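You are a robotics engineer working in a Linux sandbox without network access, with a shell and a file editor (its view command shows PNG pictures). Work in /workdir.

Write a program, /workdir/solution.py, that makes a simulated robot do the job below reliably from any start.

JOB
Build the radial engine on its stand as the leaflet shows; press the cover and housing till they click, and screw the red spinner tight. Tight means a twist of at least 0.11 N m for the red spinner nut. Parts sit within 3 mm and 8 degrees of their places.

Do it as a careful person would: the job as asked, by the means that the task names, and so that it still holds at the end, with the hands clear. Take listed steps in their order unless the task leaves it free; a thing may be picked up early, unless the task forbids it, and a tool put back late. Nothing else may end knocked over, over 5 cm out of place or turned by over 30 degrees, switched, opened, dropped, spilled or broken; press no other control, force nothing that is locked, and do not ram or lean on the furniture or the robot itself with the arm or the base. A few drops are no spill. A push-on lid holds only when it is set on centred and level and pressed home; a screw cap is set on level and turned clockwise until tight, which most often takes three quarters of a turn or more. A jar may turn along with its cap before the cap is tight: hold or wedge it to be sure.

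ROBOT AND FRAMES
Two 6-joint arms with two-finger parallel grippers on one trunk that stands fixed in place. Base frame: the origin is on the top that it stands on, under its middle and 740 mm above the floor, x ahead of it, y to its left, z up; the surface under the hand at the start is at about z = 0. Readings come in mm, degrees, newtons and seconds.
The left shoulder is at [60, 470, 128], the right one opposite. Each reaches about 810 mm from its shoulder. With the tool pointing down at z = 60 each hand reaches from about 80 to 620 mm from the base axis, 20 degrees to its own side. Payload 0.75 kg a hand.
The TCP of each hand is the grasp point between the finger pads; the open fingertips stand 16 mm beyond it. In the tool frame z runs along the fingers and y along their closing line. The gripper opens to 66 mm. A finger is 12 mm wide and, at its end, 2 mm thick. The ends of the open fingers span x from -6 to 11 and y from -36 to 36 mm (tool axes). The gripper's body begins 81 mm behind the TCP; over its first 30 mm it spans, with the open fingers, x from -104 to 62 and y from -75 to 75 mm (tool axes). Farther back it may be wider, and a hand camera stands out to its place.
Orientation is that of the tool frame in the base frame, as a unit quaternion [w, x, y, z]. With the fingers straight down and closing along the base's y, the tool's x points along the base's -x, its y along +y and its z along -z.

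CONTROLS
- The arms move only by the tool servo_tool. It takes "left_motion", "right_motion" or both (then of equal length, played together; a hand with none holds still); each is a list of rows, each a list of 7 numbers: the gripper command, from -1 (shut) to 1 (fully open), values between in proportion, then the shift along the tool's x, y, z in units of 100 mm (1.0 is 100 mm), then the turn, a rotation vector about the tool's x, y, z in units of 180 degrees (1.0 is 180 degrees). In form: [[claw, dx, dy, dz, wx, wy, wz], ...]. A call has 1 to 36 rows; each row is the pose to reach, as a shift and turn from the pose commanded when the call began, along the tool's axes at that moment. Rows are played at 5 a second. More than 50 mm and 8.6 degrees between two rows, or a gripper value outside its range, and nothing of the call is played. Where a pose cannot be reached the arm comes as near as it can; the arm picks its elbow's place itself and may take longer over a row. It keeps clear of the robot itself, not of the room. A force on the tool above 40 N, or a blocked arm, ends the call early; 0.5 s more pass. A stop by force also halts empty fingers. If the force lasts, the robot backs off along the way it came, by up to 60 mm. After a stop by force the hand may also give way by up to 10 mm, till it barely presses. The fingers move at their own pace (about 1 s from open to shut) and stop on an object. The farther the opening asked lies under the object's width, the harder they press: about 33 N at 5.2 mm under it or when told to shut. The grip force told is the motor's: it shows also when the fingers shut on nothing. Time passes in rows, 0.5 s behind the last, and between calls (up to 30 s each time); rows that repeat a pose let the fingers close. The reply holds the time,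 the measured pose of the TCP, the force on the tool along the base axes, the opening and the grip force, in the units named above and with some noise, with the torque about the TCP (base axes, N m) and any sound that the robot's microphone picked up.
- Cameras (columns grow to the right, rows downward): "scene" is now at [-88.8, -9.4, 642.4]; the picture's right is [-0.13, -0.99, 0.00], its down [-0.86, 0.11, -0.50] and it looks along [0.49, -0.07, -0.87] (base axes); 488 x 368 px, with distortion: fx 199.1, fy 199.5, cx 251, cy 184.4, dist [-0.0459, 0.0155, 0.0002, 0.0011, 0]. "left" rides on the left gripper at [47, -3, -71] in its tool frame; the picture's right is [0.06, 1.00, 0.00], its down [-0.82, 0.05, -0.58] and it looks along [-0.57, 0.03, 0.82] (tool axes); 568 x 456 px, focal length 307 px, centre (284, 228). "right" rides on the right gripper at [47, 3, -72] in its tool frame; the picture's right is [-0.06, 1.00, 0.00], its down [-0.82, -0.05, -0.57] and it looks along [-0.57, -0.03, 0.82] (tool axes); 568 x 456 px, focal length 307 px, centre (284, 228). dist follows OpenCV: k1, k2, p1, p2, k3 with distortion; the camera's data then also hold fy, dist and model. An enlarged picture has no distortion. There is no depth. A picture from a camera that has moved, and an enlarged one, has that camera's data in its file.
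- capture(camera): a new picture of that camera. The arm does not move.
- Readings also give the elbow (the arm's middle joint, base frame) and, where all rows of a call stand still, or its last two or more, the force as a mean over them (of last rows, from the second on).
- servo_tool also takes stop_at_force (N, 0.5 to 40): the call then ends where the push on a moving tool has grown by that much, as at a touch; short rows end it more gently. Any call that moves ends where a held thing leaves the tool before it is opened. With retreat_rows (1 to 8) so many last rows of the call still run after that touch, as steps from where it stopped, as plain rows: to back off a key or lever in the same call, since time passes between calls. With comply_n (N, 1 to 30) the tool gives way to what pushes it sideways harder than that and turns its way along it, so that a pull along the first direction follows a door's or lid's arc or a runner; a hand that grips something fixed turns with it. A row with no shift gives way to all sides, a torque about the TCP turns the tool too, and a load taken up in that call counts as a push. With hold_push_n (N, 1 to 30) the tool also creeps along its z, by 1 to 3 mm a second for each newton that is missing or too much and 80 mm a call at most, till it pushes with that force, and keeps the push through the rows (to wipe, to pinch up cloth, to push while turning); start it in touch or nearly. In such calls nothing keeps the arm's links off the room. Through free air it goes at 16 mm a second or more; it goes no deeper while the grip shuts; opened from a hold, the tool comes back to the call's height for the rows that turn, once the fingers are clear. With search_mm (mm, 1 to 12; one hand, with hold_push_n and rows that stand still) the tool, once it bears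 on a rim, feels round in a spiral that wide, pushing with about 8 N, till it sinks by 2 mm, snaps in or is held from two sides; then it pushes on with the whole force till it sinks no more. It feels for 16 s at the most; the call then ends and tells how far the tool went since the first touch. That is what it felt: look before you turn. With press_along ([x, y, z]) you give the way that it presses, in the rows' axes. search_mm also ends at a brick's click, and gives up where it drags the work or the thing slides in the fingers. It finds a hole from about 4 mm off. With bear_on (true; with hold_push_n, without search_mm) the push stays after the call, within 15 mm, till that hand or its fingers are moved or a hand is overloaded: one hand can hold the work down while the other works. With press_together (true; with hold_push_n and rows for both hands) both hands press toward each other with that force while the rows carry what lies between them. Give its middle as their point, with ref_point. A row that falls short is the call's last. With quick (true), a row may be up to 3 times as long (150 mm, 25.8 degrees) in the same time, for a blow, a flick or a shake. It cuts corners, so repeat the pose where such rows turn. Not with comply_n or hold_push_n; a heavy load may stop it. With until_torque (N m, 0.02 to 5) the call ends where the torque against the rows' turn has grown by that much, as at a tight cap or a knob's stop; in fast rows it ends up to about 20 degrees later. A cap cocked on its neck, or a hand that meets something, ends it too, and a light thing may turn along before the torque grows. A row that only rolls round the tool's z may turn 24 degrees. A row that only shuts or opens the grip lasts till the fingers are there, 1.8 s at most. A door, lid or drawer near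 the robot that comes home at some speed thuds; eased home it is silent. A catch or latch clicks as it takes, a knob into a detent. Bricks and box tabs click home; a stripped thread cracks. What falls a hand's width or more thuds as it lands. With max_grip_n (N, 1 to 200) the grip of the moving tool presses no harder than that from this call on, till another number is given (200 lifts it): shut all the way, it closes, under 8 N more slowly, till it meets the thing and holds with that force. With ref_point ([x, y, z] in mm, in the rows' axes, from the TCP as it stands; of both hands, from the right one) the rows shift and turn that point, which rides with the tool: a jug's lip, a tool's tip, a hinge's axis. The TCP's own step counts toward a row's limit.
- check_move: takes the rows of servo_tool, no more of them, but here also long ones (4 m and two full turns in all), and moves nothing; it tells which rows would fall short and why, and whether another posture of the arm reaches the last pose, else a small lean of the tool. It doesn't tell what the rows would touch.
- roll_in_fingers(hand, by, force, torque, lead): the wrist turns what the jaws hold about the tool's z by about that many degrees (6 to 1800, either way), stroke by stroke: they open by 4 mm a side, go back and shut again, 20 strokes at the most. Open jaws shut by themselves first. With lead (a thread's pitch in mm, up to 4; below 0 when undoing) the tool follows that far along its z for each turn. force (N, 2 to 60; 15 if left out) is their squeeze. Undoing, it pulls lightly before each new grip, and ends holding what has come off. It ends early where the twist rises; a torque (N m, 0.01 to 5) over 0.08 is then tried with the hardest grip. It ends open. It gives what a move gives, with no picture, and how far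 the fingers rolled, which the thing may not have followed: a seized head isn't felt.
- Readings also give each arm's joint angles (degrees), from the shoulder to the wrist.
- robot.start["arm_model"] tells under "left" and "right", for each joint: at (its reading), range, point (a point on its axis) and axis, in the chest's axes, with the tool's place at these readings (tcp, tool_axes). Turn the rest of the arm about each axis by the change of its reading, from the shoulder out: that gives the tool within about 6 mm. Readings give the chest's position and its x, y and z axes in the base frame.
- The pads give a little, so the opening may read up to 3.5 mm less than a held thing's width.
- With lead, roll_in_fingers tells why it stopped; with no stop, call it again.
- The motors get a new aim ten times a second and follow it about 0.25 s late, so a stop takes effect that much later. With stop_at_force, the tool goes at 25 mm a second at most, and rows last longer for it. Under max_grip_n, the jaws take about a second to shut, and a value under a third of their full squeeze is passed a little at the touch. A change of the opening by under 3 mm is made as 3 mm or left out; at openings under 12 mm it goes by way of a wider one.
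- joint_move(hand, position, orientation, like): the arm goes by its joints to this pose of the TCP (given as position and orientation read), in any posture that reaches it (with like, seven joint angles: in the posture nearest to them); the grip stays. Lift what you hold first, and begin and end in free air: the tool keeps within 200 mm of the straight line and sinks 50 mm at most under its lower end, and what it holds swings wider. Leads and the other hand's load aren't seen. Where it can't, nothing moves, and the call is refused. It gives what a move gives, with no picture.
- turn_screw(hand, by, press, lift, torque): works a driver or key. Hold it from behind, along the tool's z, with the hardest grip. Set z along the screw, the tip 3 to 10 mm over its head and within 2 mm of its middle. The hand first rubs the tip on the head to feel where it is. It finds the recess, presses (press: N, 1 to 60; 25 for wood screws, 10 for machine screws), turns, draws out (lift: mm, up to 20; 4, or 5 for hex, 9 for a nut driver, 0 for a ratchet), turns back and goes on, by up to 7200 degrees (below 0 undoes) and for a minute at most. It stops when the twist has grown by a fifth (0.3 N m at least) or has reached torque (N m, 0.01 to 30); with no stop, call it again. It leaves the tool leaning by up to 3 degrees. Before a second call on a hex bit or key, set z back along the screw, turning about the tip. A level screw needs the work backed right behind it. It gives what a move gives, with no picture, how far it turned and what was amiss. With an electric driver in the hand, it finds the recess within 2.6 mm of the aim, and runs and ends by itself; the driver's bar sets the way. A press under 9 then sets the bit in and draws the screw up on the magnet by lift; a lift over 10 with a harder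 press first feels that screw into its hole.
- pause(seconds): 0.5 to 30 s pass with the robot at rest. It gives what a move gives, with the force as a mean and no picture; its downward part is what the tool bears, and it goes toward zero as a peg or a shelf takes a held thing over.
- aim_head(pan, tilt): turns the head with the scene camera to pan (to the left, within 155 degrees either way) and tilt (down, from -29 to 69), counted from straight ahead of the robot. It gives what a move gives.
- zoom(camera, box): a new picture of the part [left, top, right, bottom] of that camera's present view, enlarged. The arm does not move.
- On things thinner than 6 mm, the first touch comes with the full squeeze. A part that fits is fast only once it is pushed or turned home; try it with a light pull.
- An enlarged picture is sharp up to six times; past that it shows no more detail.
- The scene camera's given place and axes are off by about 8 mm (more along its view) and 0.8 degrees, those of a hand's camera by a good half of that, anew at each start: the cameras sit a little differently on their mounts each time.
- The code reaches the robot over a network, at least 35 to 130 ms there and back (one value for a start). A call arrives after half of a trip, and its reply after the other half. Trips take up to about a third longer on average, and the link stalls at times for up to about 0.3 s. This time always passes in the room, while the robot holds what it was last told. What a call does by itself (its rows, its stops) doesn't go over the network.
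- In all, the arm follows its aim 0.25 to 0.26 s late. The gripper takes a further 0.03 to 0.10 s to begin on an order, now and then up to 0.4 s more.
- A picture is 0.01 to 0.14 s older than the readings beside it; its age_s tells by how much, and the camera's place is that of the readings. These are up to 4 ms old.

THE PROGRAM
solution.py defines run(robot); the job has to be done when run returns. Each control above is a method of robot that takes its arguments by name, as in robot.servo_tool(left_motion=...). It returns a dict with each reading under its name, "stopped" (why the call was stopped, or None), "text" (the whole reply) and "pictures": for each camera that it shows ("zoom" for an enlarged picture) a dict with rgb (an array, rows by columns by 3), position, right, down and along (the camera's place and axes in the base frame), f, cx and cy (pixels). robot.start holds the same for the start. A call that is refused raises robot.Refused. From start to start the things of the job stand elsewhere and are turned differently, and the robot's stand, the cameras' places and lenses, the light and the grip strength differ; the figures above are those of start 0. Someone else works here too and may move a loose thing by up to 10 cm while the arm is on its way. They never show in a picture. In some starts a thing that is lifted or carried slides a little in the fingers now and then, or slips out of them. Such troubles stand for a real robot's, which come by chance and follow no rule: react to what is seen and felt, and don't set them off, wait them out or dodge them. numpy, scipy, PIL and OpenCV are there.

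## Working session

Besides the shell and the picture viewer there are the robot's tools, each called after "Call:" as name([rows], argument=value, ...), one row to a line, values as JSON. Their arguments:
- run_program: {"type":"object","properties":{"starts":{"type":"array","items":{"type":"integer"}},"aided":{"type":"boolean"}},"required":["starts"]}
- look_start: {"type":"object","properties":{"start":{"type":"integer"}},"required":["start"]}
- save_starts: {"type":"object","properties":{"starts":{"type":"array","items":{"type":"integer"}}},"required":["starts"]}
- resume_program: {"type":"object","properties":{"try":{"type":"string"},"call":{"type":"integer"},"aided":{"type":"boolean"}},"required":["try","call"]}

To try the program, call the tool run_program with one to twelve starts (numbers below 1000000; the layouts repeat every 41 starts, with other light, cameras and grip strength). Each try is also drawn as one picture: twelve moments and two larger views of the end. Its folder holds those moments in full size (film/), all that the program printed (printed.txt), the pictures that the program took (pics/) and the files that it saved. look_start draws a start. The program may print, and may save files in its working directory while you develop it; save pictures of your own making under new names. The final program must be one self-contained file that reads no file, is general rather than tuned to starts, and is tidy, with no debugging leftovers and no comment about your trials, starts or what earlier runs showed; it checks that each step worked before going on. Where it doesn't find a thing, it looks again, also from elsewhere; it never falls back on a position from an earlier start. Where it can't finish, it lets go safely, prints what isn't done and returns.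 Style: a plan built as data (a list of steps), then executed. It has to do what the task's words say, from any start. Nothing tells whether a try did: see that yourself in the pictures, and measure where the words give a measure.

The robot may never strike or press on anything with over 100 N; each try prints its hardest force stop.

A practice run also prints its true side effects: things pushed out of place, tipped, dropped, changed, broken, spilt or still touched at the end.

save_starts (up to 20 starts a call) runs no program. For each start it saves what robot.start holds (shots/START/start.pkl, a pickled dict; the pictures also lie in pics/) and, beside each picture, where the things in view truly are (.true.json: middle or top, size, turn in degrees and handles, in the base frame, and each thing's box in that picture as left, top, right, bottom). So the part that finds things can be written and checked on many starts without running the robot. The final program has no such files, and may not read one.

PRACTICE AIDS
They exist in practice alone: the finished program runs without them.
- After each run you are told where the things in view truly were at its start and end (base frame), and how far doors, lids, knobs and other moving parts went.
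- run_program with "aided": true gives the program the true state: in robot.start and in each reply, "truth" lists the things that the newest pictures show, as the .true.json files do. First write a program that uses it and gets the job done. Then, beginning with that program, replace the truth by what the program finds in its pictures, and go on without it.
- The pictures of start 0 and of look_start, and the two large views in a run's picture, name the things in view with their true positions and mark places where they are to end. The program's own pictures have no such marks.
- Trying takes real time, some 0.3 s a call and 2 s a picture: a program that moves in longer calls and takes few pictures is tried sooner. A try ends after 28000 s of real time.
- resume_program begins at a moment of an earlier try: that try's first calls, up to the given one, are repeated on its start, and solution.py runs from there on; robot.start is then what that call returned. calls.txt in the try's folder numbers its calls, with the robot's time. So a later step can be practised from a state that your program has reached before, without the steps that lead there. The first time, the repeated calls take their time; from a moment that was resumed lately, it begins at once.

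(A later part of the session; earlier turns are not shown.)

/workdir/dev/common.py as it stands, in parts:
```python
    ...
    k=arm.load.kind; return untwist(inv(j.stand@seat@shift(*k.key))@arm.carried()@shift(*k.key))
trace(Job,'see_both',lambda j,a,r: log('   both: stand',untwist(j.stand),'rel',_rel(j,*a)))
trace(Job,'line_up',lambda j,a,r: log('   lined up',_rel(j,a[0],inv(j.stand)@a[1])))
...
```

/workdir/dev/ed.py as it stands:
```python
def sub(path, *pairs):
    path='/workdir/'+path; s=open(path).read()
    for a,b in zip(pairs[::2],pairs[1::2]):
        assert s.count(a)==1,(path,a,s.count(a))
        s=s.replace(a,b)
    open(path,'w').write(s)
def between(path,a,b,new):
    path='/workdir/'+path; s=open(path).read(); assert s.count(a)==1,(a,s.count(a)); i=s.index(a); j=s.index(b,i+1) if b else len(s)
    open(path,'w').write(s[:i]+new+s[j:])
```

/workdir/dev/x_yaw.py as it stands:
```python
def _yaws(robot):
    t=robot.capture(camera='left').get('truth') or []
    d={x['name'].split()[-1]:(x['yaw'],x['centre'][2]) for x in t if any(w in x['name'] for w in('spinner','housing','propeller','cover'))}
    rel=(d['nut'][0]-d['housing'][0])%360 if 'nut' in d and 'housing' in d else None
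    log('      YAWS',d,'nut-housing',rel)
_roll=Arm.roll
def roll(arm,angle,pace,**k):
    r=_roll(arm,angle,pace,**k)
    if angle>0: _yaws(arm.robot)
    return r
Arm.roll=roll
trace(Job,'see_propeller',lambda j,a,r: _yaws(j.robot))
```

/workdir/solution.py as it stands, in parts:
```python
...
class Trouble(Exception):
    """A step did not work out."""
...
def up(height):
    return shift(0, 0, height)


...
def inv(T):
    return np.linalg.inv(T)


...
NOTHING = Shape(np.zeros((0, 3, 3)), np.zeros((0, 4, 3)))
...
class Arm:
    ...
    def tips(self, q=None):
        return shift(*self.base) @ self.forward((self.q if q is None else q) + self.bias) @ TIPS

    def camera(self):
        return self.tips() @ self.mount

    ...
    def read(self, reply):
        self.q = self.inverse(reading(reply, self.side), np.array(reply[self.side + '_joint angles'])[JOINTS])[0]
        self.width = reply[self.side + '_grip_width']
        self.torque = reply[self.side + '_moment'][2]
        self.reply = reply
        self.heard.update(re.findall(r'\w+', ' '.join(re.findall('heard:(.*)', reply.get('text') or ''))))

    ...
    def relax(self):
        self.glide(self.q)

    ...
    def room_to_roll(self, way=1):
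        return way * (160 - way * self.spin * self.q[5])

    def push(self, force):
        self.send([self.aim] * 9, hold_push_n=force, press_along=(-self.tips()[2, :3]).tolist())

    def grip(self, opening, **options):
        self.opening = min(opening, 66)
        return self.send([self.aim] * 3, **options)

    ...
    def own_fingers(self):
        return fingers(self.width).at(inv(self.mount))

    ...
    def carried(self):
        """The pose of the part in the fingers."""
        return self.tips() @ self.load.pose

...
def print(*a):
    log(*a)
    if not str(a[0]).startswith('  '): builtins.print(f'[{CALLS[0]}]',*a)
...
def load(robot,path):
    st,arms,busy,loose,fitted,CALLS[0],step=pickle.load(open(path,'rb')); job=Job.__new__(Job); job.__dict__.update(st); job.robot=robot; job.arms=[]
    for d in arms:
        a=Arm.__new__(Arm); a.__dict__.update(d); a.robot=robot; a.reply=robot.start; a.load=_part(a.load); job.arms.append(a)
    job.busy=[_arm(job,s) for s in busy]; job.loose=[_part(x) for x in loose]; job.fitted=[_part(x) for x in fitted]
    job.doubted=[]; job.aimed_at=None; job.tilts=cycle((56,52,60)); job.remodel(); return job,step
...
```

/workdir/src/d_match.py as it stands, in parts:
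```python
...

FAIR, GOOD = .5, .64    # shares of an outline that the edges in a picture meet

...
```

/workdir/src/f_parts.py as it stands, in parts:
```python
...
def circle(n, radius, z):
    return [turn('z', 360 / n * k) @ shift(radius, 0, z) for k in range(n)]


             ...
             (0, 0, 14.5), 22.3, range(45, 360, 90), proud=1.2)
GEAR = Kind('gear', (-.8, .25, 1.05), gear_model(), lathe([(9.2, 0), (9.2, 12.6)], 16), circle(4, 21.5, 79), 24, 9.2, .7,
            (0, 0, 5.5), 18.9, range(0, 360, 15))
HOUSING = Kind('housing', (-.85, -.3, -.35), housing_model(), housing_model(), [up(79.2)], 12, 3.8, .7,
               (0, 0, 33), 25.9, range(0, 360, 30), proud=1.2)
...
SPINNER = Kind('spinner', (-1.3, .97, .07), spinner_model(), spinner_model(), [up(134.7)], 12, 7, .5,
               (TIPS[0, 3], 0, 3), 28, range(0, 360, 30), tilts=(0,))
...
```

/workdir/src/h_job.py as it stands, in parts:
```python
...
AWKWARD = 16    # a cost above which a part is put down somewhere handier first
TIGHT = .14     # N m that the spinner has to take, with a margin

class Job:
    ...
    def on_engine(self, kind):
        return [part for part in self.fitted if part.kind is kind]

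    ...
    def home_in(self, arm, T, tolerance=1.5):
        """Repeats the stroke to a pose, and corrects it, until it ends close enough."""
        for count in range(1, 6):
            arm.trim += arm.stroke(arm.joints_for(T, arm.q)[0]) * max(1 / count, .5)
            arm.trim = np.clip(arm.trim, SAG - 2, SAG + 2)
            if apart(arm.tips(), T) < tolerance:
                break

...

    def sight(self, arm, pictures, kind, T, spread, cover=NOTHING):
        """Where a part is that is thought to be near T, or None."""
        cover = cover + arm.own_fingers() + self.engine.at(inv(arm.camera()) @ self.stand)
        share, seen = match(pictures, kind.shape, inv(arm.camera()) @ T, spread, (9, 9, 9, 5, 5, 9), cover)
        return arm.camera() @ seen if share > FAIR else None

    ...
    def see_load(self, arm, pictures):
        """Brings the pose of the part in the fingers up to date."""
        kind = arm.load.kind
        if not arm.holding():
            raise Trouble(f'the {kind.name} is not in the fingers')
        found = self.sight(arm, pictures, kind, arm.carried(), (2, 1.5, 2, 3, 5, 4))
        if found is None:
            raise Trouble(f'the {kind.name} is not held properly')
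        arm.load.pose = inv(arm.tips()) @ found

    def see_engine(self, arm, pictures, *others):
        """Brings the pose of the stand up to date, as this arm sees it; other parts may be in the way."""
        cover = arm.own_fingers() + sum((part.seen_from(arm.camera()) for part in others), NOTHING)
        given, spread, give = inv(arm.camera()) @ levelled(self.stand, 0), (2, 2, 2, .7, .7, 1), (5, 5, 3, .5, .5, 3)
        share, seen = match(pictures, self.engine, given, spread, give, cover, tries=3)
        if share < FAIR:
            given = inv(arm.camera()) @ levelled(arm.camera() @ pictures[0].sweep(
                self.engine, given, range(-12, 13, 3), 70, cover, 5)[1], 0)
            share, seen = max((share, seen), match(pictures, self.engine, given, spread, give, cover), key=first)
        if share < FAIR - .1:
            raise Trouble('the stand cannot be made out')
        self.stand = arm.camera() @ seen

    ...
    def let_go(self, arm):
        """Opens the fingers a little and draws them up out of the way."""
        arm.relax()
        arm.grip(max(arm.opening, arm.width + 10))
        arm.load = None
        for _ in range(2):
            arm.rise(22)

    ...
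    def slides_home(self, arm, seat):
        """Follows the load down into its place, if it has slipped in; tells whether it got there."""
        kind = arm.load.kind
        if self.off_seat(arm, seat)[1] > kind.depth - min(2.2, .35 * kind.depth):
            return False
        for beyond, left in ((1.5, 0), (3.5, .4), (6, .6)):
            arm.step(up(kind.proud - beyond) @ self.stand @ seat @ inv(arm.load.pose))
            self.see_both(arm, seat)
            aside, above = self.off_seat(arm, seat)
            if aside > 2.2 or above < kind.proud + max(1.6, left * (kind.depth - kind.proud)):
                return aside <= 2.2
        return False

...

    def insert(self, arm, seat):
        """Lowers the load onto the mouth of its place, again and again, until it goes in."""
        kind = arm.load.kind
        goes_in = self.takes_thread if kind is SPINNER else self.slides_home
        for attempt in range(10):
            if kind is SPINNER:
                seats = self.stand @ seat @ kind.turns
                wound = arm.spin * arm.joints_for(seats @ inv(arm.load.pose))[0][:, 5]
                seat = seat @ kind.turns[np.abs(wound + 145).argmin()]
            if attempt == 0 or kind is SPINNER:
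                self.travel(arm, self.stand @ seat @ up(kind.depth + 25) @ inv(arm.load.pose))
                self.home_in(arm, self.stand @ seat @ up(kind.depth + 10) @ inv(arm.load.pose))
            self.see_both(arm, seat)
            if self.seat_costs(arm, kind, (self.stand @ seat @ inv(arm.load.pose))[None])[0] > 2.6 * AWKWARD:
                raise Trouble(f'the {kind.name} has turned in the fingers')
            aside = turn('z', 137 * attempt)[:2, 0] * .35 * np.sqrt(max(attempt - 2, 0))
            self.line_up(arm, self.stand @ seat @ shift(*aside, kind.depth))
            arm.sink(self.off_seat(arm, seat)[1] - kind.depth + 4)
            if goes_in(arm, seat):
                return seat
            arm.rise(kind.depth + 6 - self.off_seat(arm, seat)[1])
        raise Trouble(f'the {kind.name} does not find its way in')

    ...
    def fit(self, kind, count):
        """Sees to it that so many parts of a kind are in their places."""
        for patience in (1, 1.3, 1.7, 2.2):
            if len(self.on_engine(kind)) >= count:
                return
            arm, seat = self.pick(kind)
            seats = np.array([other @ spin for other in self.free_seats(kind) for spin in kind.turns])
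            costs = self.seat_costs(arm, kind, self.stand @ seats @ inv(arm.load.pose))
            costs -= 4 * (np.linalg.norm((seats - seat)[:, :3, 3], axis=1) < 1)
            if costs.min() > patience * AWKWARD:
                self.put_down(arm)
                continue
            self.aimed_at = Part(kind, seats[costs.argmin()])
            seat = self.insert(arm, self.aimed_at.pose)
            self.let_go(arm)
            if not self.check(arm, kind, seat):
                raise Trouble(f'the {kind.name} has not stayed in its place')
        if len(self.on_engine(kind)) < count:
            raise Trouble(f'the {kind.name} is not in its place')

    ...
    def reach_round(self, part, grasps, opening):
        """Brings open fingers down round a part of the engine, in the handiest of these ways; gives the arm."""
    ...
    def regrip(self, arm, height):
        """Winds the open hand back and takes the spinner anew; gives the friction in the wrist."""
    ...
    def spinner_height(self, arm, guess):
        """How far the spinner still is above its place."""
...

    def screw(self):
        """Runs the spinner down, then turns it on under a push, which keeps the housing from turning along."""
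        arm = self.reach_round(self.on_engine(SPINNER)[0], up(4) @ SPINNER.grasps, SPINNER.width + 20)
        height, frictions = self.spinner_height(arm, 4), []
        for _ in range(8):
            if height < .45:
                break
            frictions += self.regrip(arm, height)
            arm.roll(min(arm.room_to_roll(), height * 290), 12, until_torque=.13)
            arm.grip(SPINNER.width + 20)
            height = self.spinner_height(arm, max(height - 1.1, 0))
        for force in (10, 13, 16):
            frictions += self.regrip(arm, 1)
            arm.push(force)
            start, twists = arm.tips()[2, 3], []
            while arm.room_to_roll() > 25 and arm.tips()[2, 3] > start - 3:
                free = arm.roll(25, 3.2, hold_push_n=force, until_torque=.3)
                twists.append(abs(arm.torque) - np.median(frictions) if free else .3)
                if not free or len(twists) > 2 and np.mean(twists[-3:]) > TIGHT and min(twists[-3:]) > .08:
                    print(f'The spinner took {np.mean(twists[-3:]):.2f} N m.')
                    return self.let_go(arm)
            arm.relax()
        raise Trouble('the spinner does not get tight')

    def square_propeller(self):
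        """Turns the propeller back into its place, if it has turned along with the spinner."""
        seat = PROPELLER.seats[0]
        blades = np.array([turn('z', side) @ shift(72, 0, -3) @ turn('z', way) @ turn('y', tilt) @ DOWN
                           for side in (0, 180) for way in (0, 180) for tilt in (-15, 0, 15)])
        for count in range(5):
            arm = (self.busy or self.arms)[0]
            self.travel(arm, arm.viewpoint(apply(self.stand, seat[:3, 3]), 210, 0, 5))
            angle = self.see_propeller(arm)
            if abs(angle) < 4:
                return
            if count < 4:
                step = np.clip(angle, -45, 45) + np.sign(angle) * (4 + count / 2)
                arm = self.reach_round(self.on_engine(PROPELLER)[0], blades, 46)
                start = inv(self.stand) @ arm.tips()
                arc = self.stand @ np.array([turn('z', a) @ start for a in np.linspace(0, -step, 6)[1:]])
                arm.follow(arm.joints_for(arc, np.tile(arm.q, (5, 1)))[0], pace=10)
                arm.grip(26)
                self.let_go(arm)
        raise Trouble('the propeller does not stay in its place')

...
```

View /workdir/m.png

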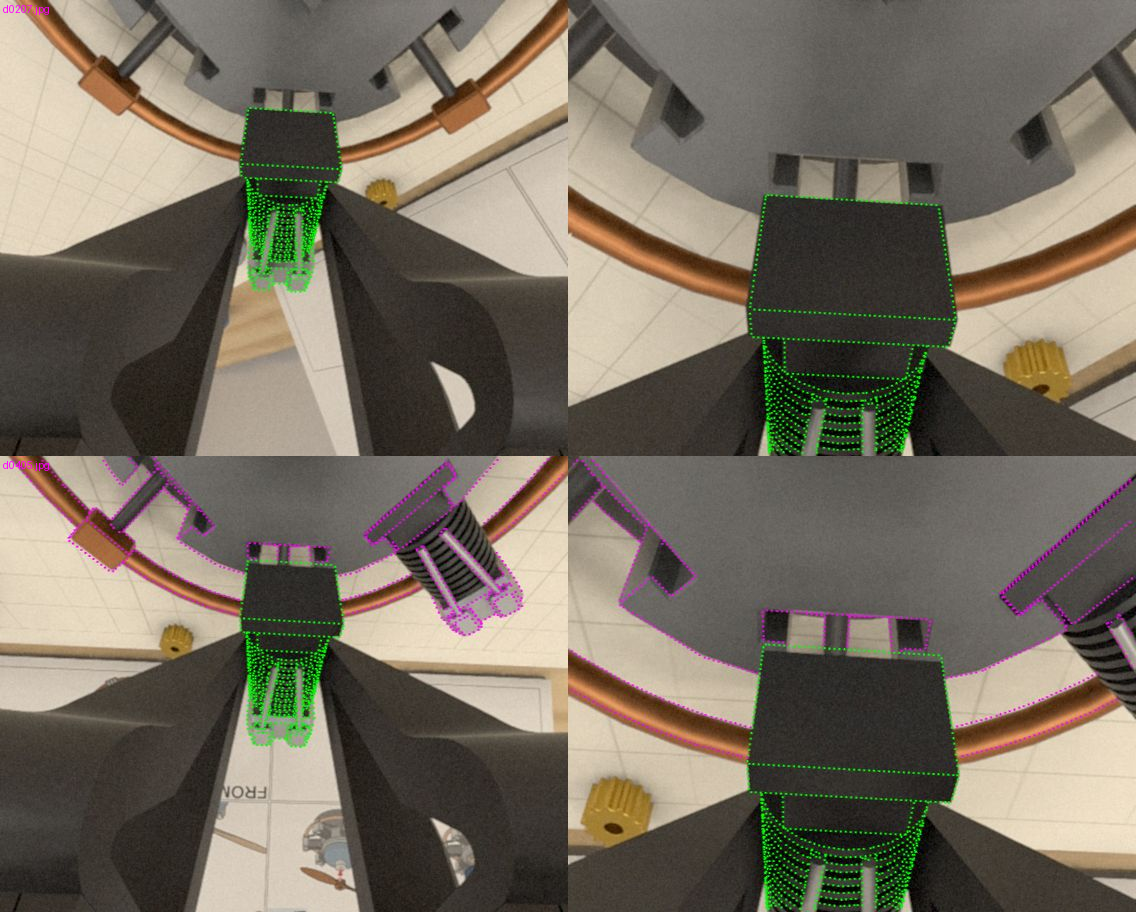

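```bash
cd /workdir && sed -n "/STEP fit cylinder 2/,/STEP fit cylinder 3/p" runs/036_start18/log.txt | cut -c1-170 | grep -v 'see_\|       true\|^\[[0-9]*\]        [a-z]' | sed 's/both: stand//' | head -70; grep "both: stand" runs/036_start18/log.txt | cut -c1-75 | awk 'NR%3==0' | head -20
```

```text
[76] STEP fit cylinder 2 t 86.9 real 135
[76]   CHOOSE cylinder [448.67 358.61   5.     0.     0.    40.13] seat 51 left grasp 180 0
[79]       locate cylinder 0.83
[79]   CHOOSE cylinder [450.66 359.38   6.99   0.01  -0.3   42.98] seat 51 left grasp 180 0
[83]    home_in [-0.03  0.49  0.13  0.22  0.21 -0.08] [-0.1  0.5  3.6]
[85]    grip (0,) 20.1
[89]    held [  -2.65   -0.01    4.72   -0.07    0.2  -179.79] 20.1
[94]    home_in [ 0.05 -0.2  -0.04  0.23  0.02 -0.15] [ 0.2 -0.8  2.8]
[96]    held [ -2.55   1.41   5.3   -0.03 -22.55 178.55] 19.8
[96]     [377.33  19.73   0.38  -0.13   0.03   0.28] rel [ -0.31  -2.99  31.15 -14.6   -0.07   0.36]
[120]    lined up [-0.47  0.74 -1.34 -2.17  0.21 -0.03]
[121]    sink [2.7] [-7.5  9.  -1.3] load z 65.2
[124]    held [ -1.7    1.57   4.87  -7.3  -22.42 177.99] 19.8
[124]     [380.68  22.83  -0.01  -0.12   0.06   0.64] rel [-2.51 -0.16 32.43 -2.73  4.89  0.57]
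[132]    lined up [ 0.2  -0.86  5.71 -3.44  0.52 -0.25]
[133]    sink [9.7] [-5.4  6.8  6.1] load z 67.4
[136]    held [ -1.78   1.53   4.93  -7.54 -22.39 177.92] 19.8
[136]     [380.5   22.95   0.11  -0.29   0.05   0.63] rel [ 2.52 -0.72 27.41 -3.12  0.43 -0.18]
[150]    lined up [ 0.13 -0.65  2.56 -2.86  0.73 -0.39]
[151]    sink [6.6] [-3.2  4.7  9. ] load z 66.8
[154]    held [ -1.21   1.59   4.64 -15.69 -22.08 177.16] 19.8
[154]     [380.49  22.66  -0.01  -0.18   0.01   0.66] rel [ 1.72 -0.53 29.22 -2.84  5.78  0.61]
[154] Trouble: the cylinder has turned in the fingers.
[154] failed: fit cylinder 2
[154] STEP recover t 148.9 real 254
[161]    home_in [-0.01 -0.36  0.03  0.03 -0.12  0.08] [-0.7 -0.7  2.2]
[162]    sink [9.4] [-3.3  4.9  5.9] load z 5.1
[164]    grip (29.8,) 29.6
[166] put down cylinder [248.37 114.52   5.     0.     0.   -59.55]
[178]    found all stand [376.05  19.74   0.     0.     0.     0.2 ]
[178] STEP fit cylinder 2 t 170.5 real 294
[178]   CHOOSE cylinder [405.4  279.83   5.     0.     0.   -30.08] seat 154 left grasp 180 0
[181]       locate cylinder 0.30
[184]       locate cylinder 0.26
[184] Trouble: the cylinder is not where it was.
[184] failed: fit cylinder 2
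[184] STEP recover t 179.9 real 309
[187]    grip (49.9,) 49.8
[201]    found all stand [377.54  19.85   0.     0.     0.     0.13]
[201] STEP fit cylinder 2 t 190.4 real 329
[201]   CHOOSE cylinder [444.71 328.24   5.     0.     0.   -20.18] seat 154 left grasp 180 0
[204]       locate cylinder 0.82
[204]   CHOOSE cylinder [446.06 329.65   6.84  -0.22  -0.2  -21.26] seat 154 left grasp 180 0
[206]    home_in [0.41 0.08 0.09 0.12 0.3  0.12] [-0.1 -0.7  1.7]
[208]    grip (0,) 20.1
[212]    held [  -4.04   -0.01    4.56   -0.17    0.23 -179.66] 20.1
[215]    home_in [-0.02 -0.26  1.22  0.19 -0.07  0.24] [-0.4  0.6  2.8]
[217]    held [  -3.9    -0.02    4.34    0.04    0.21 -179.74] 20.1
[217]     [377.11  20.09  -0.28   0.12  -0.06   0.21] rel [-0.62 -0.4  30.9  -0.05  0.07 -0.23]
[221]    lined up [-0.25  0.37  4.47  0.3   0.52 -0.28]
[222]    sink [8.5] [-4.1  5.  -0.1] load z 61.1
[225]    held [  -3.52   -0.01    4.06    1.09    0.06 -179.71] 20.1
[225]     [377.28  20.09   0.03   0.01  -0.17   0.21] rel [-0.47 -0.01  0.46 -0.09  0.37 -0.32]
[227]    grip (30.1,) 30.4
[231]    seat [-0.03 -0.    0.08 -0.03 -0.3  -0.26]
[231] STEP fit cylinder 3 t 221.1 real 386
[96]    both: stand [377.33  19.73   0.38  -0.13   0.03   0.28] rel [ -0.31
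[154]    both: stand [380.49  22.66  -0.01  -0.18   0.01   0.66] rel [ 1.72
[252]    both: stand [377.18  19.75   0.28  -0.07   0.05   0.13] rel [-0.19
[296]    both: stand [377.39  20.28  -0.38   0.16  -0.2   -0.09] rel [-0.55
[363]    both: stand [377.68  20.17  -0.21  -0.17  -0.25  -0.24] rel [ 1.14
[439]    both: stand [374.18  25.7   -0.53   0.14   0.61   2.85] rel [-0.32
[481]    both: stand [374.67  24.97  -0.09  -0.34   0.22   2.93] rel [ 0.28
[553]    both: stand [375.53  25.7    0.26  -0.17  -0.32   2.9 ] rel [-0.33
[597]    both: stand [374.86  26.51  -0.65  -0.     0.07   3.02] rel [ 1.3 
[639]    both: stand [375.76  26.04  -0.04  -0.2   -0.34   2.77] rel [ 0.54
[714]    both: stand [375.07  27.37   1.81   0.09   0.02   2.87] rel [ 0.51
[752]    both: stand [376.03  26.62   0.28   0.05  -0.29   2.66] rel [-0.42
```

```bash
cd /workdir && sed -n "/STEP fit cylinder 7/,/STEP press the cover/p" runs/036_start18/log.txt | cut -c1-170 | grep -v 'see_\|       true\|^\[[0-9]*\]        [a-z]' | sed 's/both: stand//' | head -70; grep "both: stand" runs/036_start18/log.txt | cut -c1-75 | sed -n '14,26p'
```

```text
[383] STEP fit cylinder 7 t 365.0 real 616
[383]   CHOOSE cylinder [492.26  -5.99   5.     0.     0.   -80.  ] seat 0 right grasp 180 -26
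[388]       locate cylinder 0.64
[388]   CHOOSE cylinder [494.45  -5.08   5.92  -0.06   0.19 -78.66] seat 0 right grasp 0 26
[391]       locate cylinder 0.70
[391]   CHOOSE cylinder [494.25  -5.11   5.64  -0.53  -0.06 -78.63] seat 0 right grasp 0 26
[395]    home_in [-0.14 -0.04 -0.33 -0.12  0.1  -0.06] [1.9 1.9 3.1]
[397]    grip (0,) 20.1
[401]    held [ 3.98 -0.13  2.9  -0.26 25.68 -0.01] 20.1
[404]    home_in [-0.35  1.53 -0.38 -0.15 -0.07  0.24] [-0.7  1.5  2.7]
[405]    sink [10.] [-0.6  0.1  3.5] load z 4.4
[407]    grip (30.1,) 30.4
[409] put down cylinder [ 247.41  109.2     5.     -0.     -0.   -140.1 ]
[409]   CHOOSE cylinder [ 247.41  109.2     5.     -0.     -0.   -140.1 ] seat 0 left grasp 180 18
[414]       locate cylinder 0.84
[414]   CHOOSE cylinder [ 247.12  109.99    4.95   -0.51    0.01 -140.01] seat 0 left grasp 180 18
[418]    home_in [-0.17 -0.   -0.4   0.2  -0.25 -0.09] [ 1.2 -0.2  1.9]
[420]    grip (0,) 20.1
[424]    held [ -3.73  -0.04   4.11 -29.13   0.29 177.5 ] 20.1
[429]    home_in [-0.14  0.09 -0.03  0.18  0.03  0.13] [ 0.  -0.4  3.3]
[431]    held [ -3.79  -0.03   4.18 -29.11   0.17 177.52] 20.1
[431]     [374.5   25.34   0.62   0.06   0.43   3.02] rel [ 1.87 -6.95 30.29 -0.22 -0.43 -3.22]
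[435]    lined up [ 0.45 -0.4   3.48 -0.27 -0.23  0.09]
[436]    sink [7.5] [-1.1 -1.5  4. ] load z 65.6
[439]    held [ -3.8   -0.04   4.19 -29.15   0.18 177.52] 20.1
[439]     [374.18  25.7   -0.53   0.14   0.61   2.85] rel [-0.32  1.45 27.91 -0.08 -0.38  0.08]
[443]    lined up [ 0.26 -0.42  4.04 -0.2  -0.14  0.05]
[444]    sink [8.] [ 0.1 -1.4  2.7] load z 61.8
[447]    held [ -3.74  -0.07   4.16 -29.24   0.35 177.46] 20.1
[447]     [374.8   25.71   0.32  -0.04   0.24   2.92] rel [ 0.06  0.03  1.04  0.71  0.63 -0.09]
[449]    grip (30.1,) 30.4
[453]    seat [ 0.57 -0.15 -0.32  0.02 -0.52 -0.09]
[453] STEP set the cover on t 445.4 real 705
[453]   CHOOSE cover [ 447.09 -198.7     5.      0.      0.      8.  ] seat 0 right grasp 135 10
[458]       locate cover 0.75
[458]   CHOOSE cover [ 448.7  -198.69    6.41    0.11    0.05   12.8 ] seat 0 right grasp 135 10
[462]    home_in [-0.02 -0.3  -0.41 -0.04  0.1   0.26] [0.2 1.9 3.8]
[464]    grip (0,) 20.5
[468]    held [  0.31  -0.24  12.95 -11.47   4.92 135.24] 20.5
[473]    home_in [ 0.19 -0.09  0.01 -0.23 -0.12  0.07] [-1.3 -2.5  1.6]
[475]    held [  0.37  -0.29  12.88 -11.56   5.1  135.2 ] 20.5
[475]     [374.68  25.15  -0.19  -0.2    0.27   2.87] rel [-0.28  0.21 17.31  0.46 -0.28 -0.01]
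[477]    lined up [ 0.76 -0.24  4.9  -0.36 -0.38  0.02]
[478]    sink [8.9] [-6.9 -9.6  1.1] load z 68.8
[481]    held [  0.38  -0.28  12.9  -11.57   5.09 135.22] 20.5
[481]     [374.67  24.97  -0.09  -0.34   0.22   2.93] rel [ 0.28 -0.21  1.2   0.02  0.14  0.13]
[483]    grip (30.5,) 30.8
[487]    seat [ 0.26 -0.24  0.95 -0.12 -0.15  0.37]
[487] STEP press the cover till it clicks t 481.6 real 753
[336]    both: stand [377.29  20.3    0.31   0.28   0.26   0.11] rel [ 0.37
[363]    both: stand [377.68  20.17  -0.21  -0.17  -0.25  -0.24] rel [ 1.14
[377]    both: stand [377.34  20.41  -0.42   0.01   0.15  -0.06] rel [ 0.04
[431]    both: stand [374.5   25.34   0.62   0.06   0.43   3.02] rel [ 1.87
[439]    both: stand [374.18  25.7   -0.53   0.14   0.61   2.85] rel [-0.32
[447]    both: stand [374.8   25.71   0.32  -0.04   0.24   2.92] rel [ 0.06
[475]    both: stand [374.68  25.15  -0.19  -0.2    0.27   2.87] rel [-0.28
[481]    both: stand [374.67  24.97  -0.09  -0.34   0.22   2.93] rel [ 0.28
[520]    both: stand [375.49  25.97  -0.25  -0.08  -0.33   2.91] rel [ 0.27
[526]    both: stand [375.52  25.98  -0.19  -0.07  -0.19   2.89] rel [ 0.88
[553]    both: stand [375.53  25.7    0.26  -0.17  -0.32   2.9 ] rel [-0.33
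[563]    both: stand [375.35  25.83  -0.15  -0.23  -0.31   2.93] rel [ 0.22
[591]    both: stand [375.16  26.35   0.51   0.03  -0.11   2.84] rel [-3.23
```

```bash
cd /workdir && python3 - <<'E'
exec(open('dev/ed.py').read())
H='src/h_job.py'
sub(H,"TIGHT = .14     # N m that the spinner has to take, with a margin","TIGHT = .115    # N m that the spinner has to take, in three strokes",
"""    def sight(self, arm, pictures, kind, T, spread, cover=NOTHING):
        \"\"\"Where a part is that is thought to be near T, or None.\"\"\"
        cover = cover + arm.own_fingers()""","""    def sight(self, arm, pictures, kind, T, spread, enough=FAIR):
        \"\"\"Where a part is that is thought to be near T, or None.\"\"\"
        cover = arm.own_fingers()""",
"return arm.camera() @ seen if share > FAIR else None","return arm.camera() @ seen if share > enough else None",
"arm.carried(), (2, 1.5, 2, 3, 5, 4))","arm.carried(), (2, 1.5, 2, 3, 5, 4), POOR)",
"if share < FAIR - .1:","if share < POOR:",
"min(2.2, .35 * kind.depth)","min(2.2, .2 * kind.depth)",
"def insert(self, arm, seat):","def insert(self, arm, seat, limit):",
"""                self.home_in(arm, self.stand @ seat @ up(kind.depth + 10) @ inv(arm.load.pose))
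""","""            self.home_in(arm, self.stand @ seat @ up(kind.depth + 10) @ inv(arm.load.pose))
""",
"[0] > 2.6 * AWKWARD:","[0] > limit:",
"* .35 * np.sqrt(max(attempt - 2, 0))","* .9 * kind.slack * np.sqrt(max(attempt - 1, 0))",
"seat = self.insert(arm, self.aimed_at.pose)","seat = self.insert(arm, self.aimed_at.pose, (patience + .6) * AWKWARD)",
"if abs(angle) < 4:","if abs(angle) < 3.5 + count / 2:")
between(H,"    def screw(self):","    def square_propeller",'''    def screw(self):
        """Runs the spinner down and turns it tight; a push all the while keeps the catches shut."""
        arm = self.reach_round(self.on_engine(SPINNER)[0], up(4) @ SPINNER.grasps, SPINNER.width + 20)
        height, frictions, twists = self.spinner_height(arm, 4), [], []
        for _ in range(8):
            if height < .45:
                break
            frictions += self.regrip(arm, height)
            arm.roll(min(arm.room_to_roll(), height * 290), 12, hold_push_n=5, until_torque=.13)
            arm.relax()
            arm.grip(SPINNER.width + 20)
            height = self.spinner_height(arm, max(height - 1.1, 0))
        for _ in range(4):
            frictions += self.regrip(arm, 1)
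            arm.push(9)
            start = arm.tips()[2, 3]
            while arm.room_to_roll() > 25 and arm.tips()[2, 3] > start - 3:
                free = arm.roll(25, 3.2, hold_push_n=9, until_torque=.3)
                twists.append(abs(arm.torque) - np.median(frictions) if free else .3)
                if len(twists) > 2 and sorted(twists)[-3] > TIGHT:
                    print(f'The spinner took {sorted(twists)[-2]:.2f} N m.')
                    return self.let_go(arm)
            arm.relax()
        raise Trouble('the spinner does not get tight')

''')
sub('src/d_match.py',"FAIR, GOOD = .5, .64 ","POOR, FAIR, GOOD = .4, .5, .64 ")
sub('src/f_parts.py',"circle(4, 21.5, 79)","circle(4, 21.8, 79)","[up(79.2)], 12, 3.8, .7,","[up(79.2)], 12, 3.8, .45,")
E
grep -n "def screw" -B2 -A28 src/h_job.py | head -40; grep -n "sight(" src/*.py; cat dev/ed.py; ./mk.sh dev/x_yaw.py; python3 -c "import ast;ast.parse(open('solution.py').read())"; python3 -m pyflakes solution.py 2>/dev/null | head
```

```text
475-        return found[2, 3] - part.pose[2, 3]
476-
477:    def screw(self):
478-        """Runs the spinner down and turns it tight; a push all the while keeps the catches shut."""
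479-        arm = self.reach_round(self.on_engine(SPINNER)[0], up(4) @ SPINNER.grasps, SPINNER.width + 20)
480-        height, frictions, twists = self.spinner_height(arm, 4), [], []
481-        for _ in range(8):
482-            if height < .45:
483-                break
484-            frictions += self.regrip(arm, height)
485-            arm.roll(min(arm.room_to_roll(), height * 290), 12, hold_push_n=5, until_torque=.13)
486-            arm.relax()
487-            arm.grip(SPINNER.width + 20)
488-            height = self.spinner_height(arm, max(height - 1.1, 0))
489-        for _ in range(4):
490-            frictions += self.regrip(arm, 1)
491-            arm.push(9)
492-            start = arm.tips()[2, 3]
493-            while arm.room_to_roll() > 25 and arm.tips()[2, 3] > start - 3:
494-                free = arm.roll(25, 3.2, hold_push_n=9, until_torque=.3)
495-                twists.append(abs(arm.torque) - np.median(frictions) if free else .3)
496-                if len(twists) > 2 and sorted(twists)[-3] > TIGHT:
497-                    print(f'The spinner took {sorted(twists)[-2]:.2f} N m.')
498-                    return self.let_go(arm)
499-            arm.relax()
500-        raise Trouble('the spinner does not get tight')
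501-
502-    def square_propeller(self):
503-        """Turns the propeller back into its place, if it has turned along with the spinner."""
504-        seat = PROPELLER.seats[0]
505-        blades = np.array([turn('z', side) @ shift(72, 0, -3) @ turn('z', way) @ turn('y', tilt) @ DOWN
src/h_job.py:134:    def sight(self, arm, pictures, kind, T, spread, enough=FAIR):
src/h_job.py:149:            found = self.sight(arm, pictures, kind, rough, (2, 2, 3, *kind.rock, 7))
src/h_job.py:161:        found = self.sight(arm, pictures, kind, arm.carried(), (2, 1.5, 2, 3, 5, 4), POOR)
src/h_job.py:190:        found = self.sight(arm, pictures, kind, self.stand @ seat, (1, 1, 2, 2, 2, 3))
src/h_job.py:202:            found = self.sight(arm, pictures, PROPELLER, arm.camera() @ rough, (1, 1, 1, 1, 1, 2))
def sub(path, *pairs):
    path='/workdir/'+path; s=open(path).read()
    for a,b in zip(pairs[::2],pairs[1::2]):
        assert s.count(a)==1,(path,a,s.count(a))
        s=s.replace(a,b)
    open(path,'w').write(s)
def between(path,a,b,new):
    path='/workdir/'+path; s=open(path).read(); assert s.count(a)==1,(a,s.count(a)); i=s.index(a); j=s.index(b,i+1) if b else len(s)
    open(path,'w').write(s[:i]+new+s[j:])
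```

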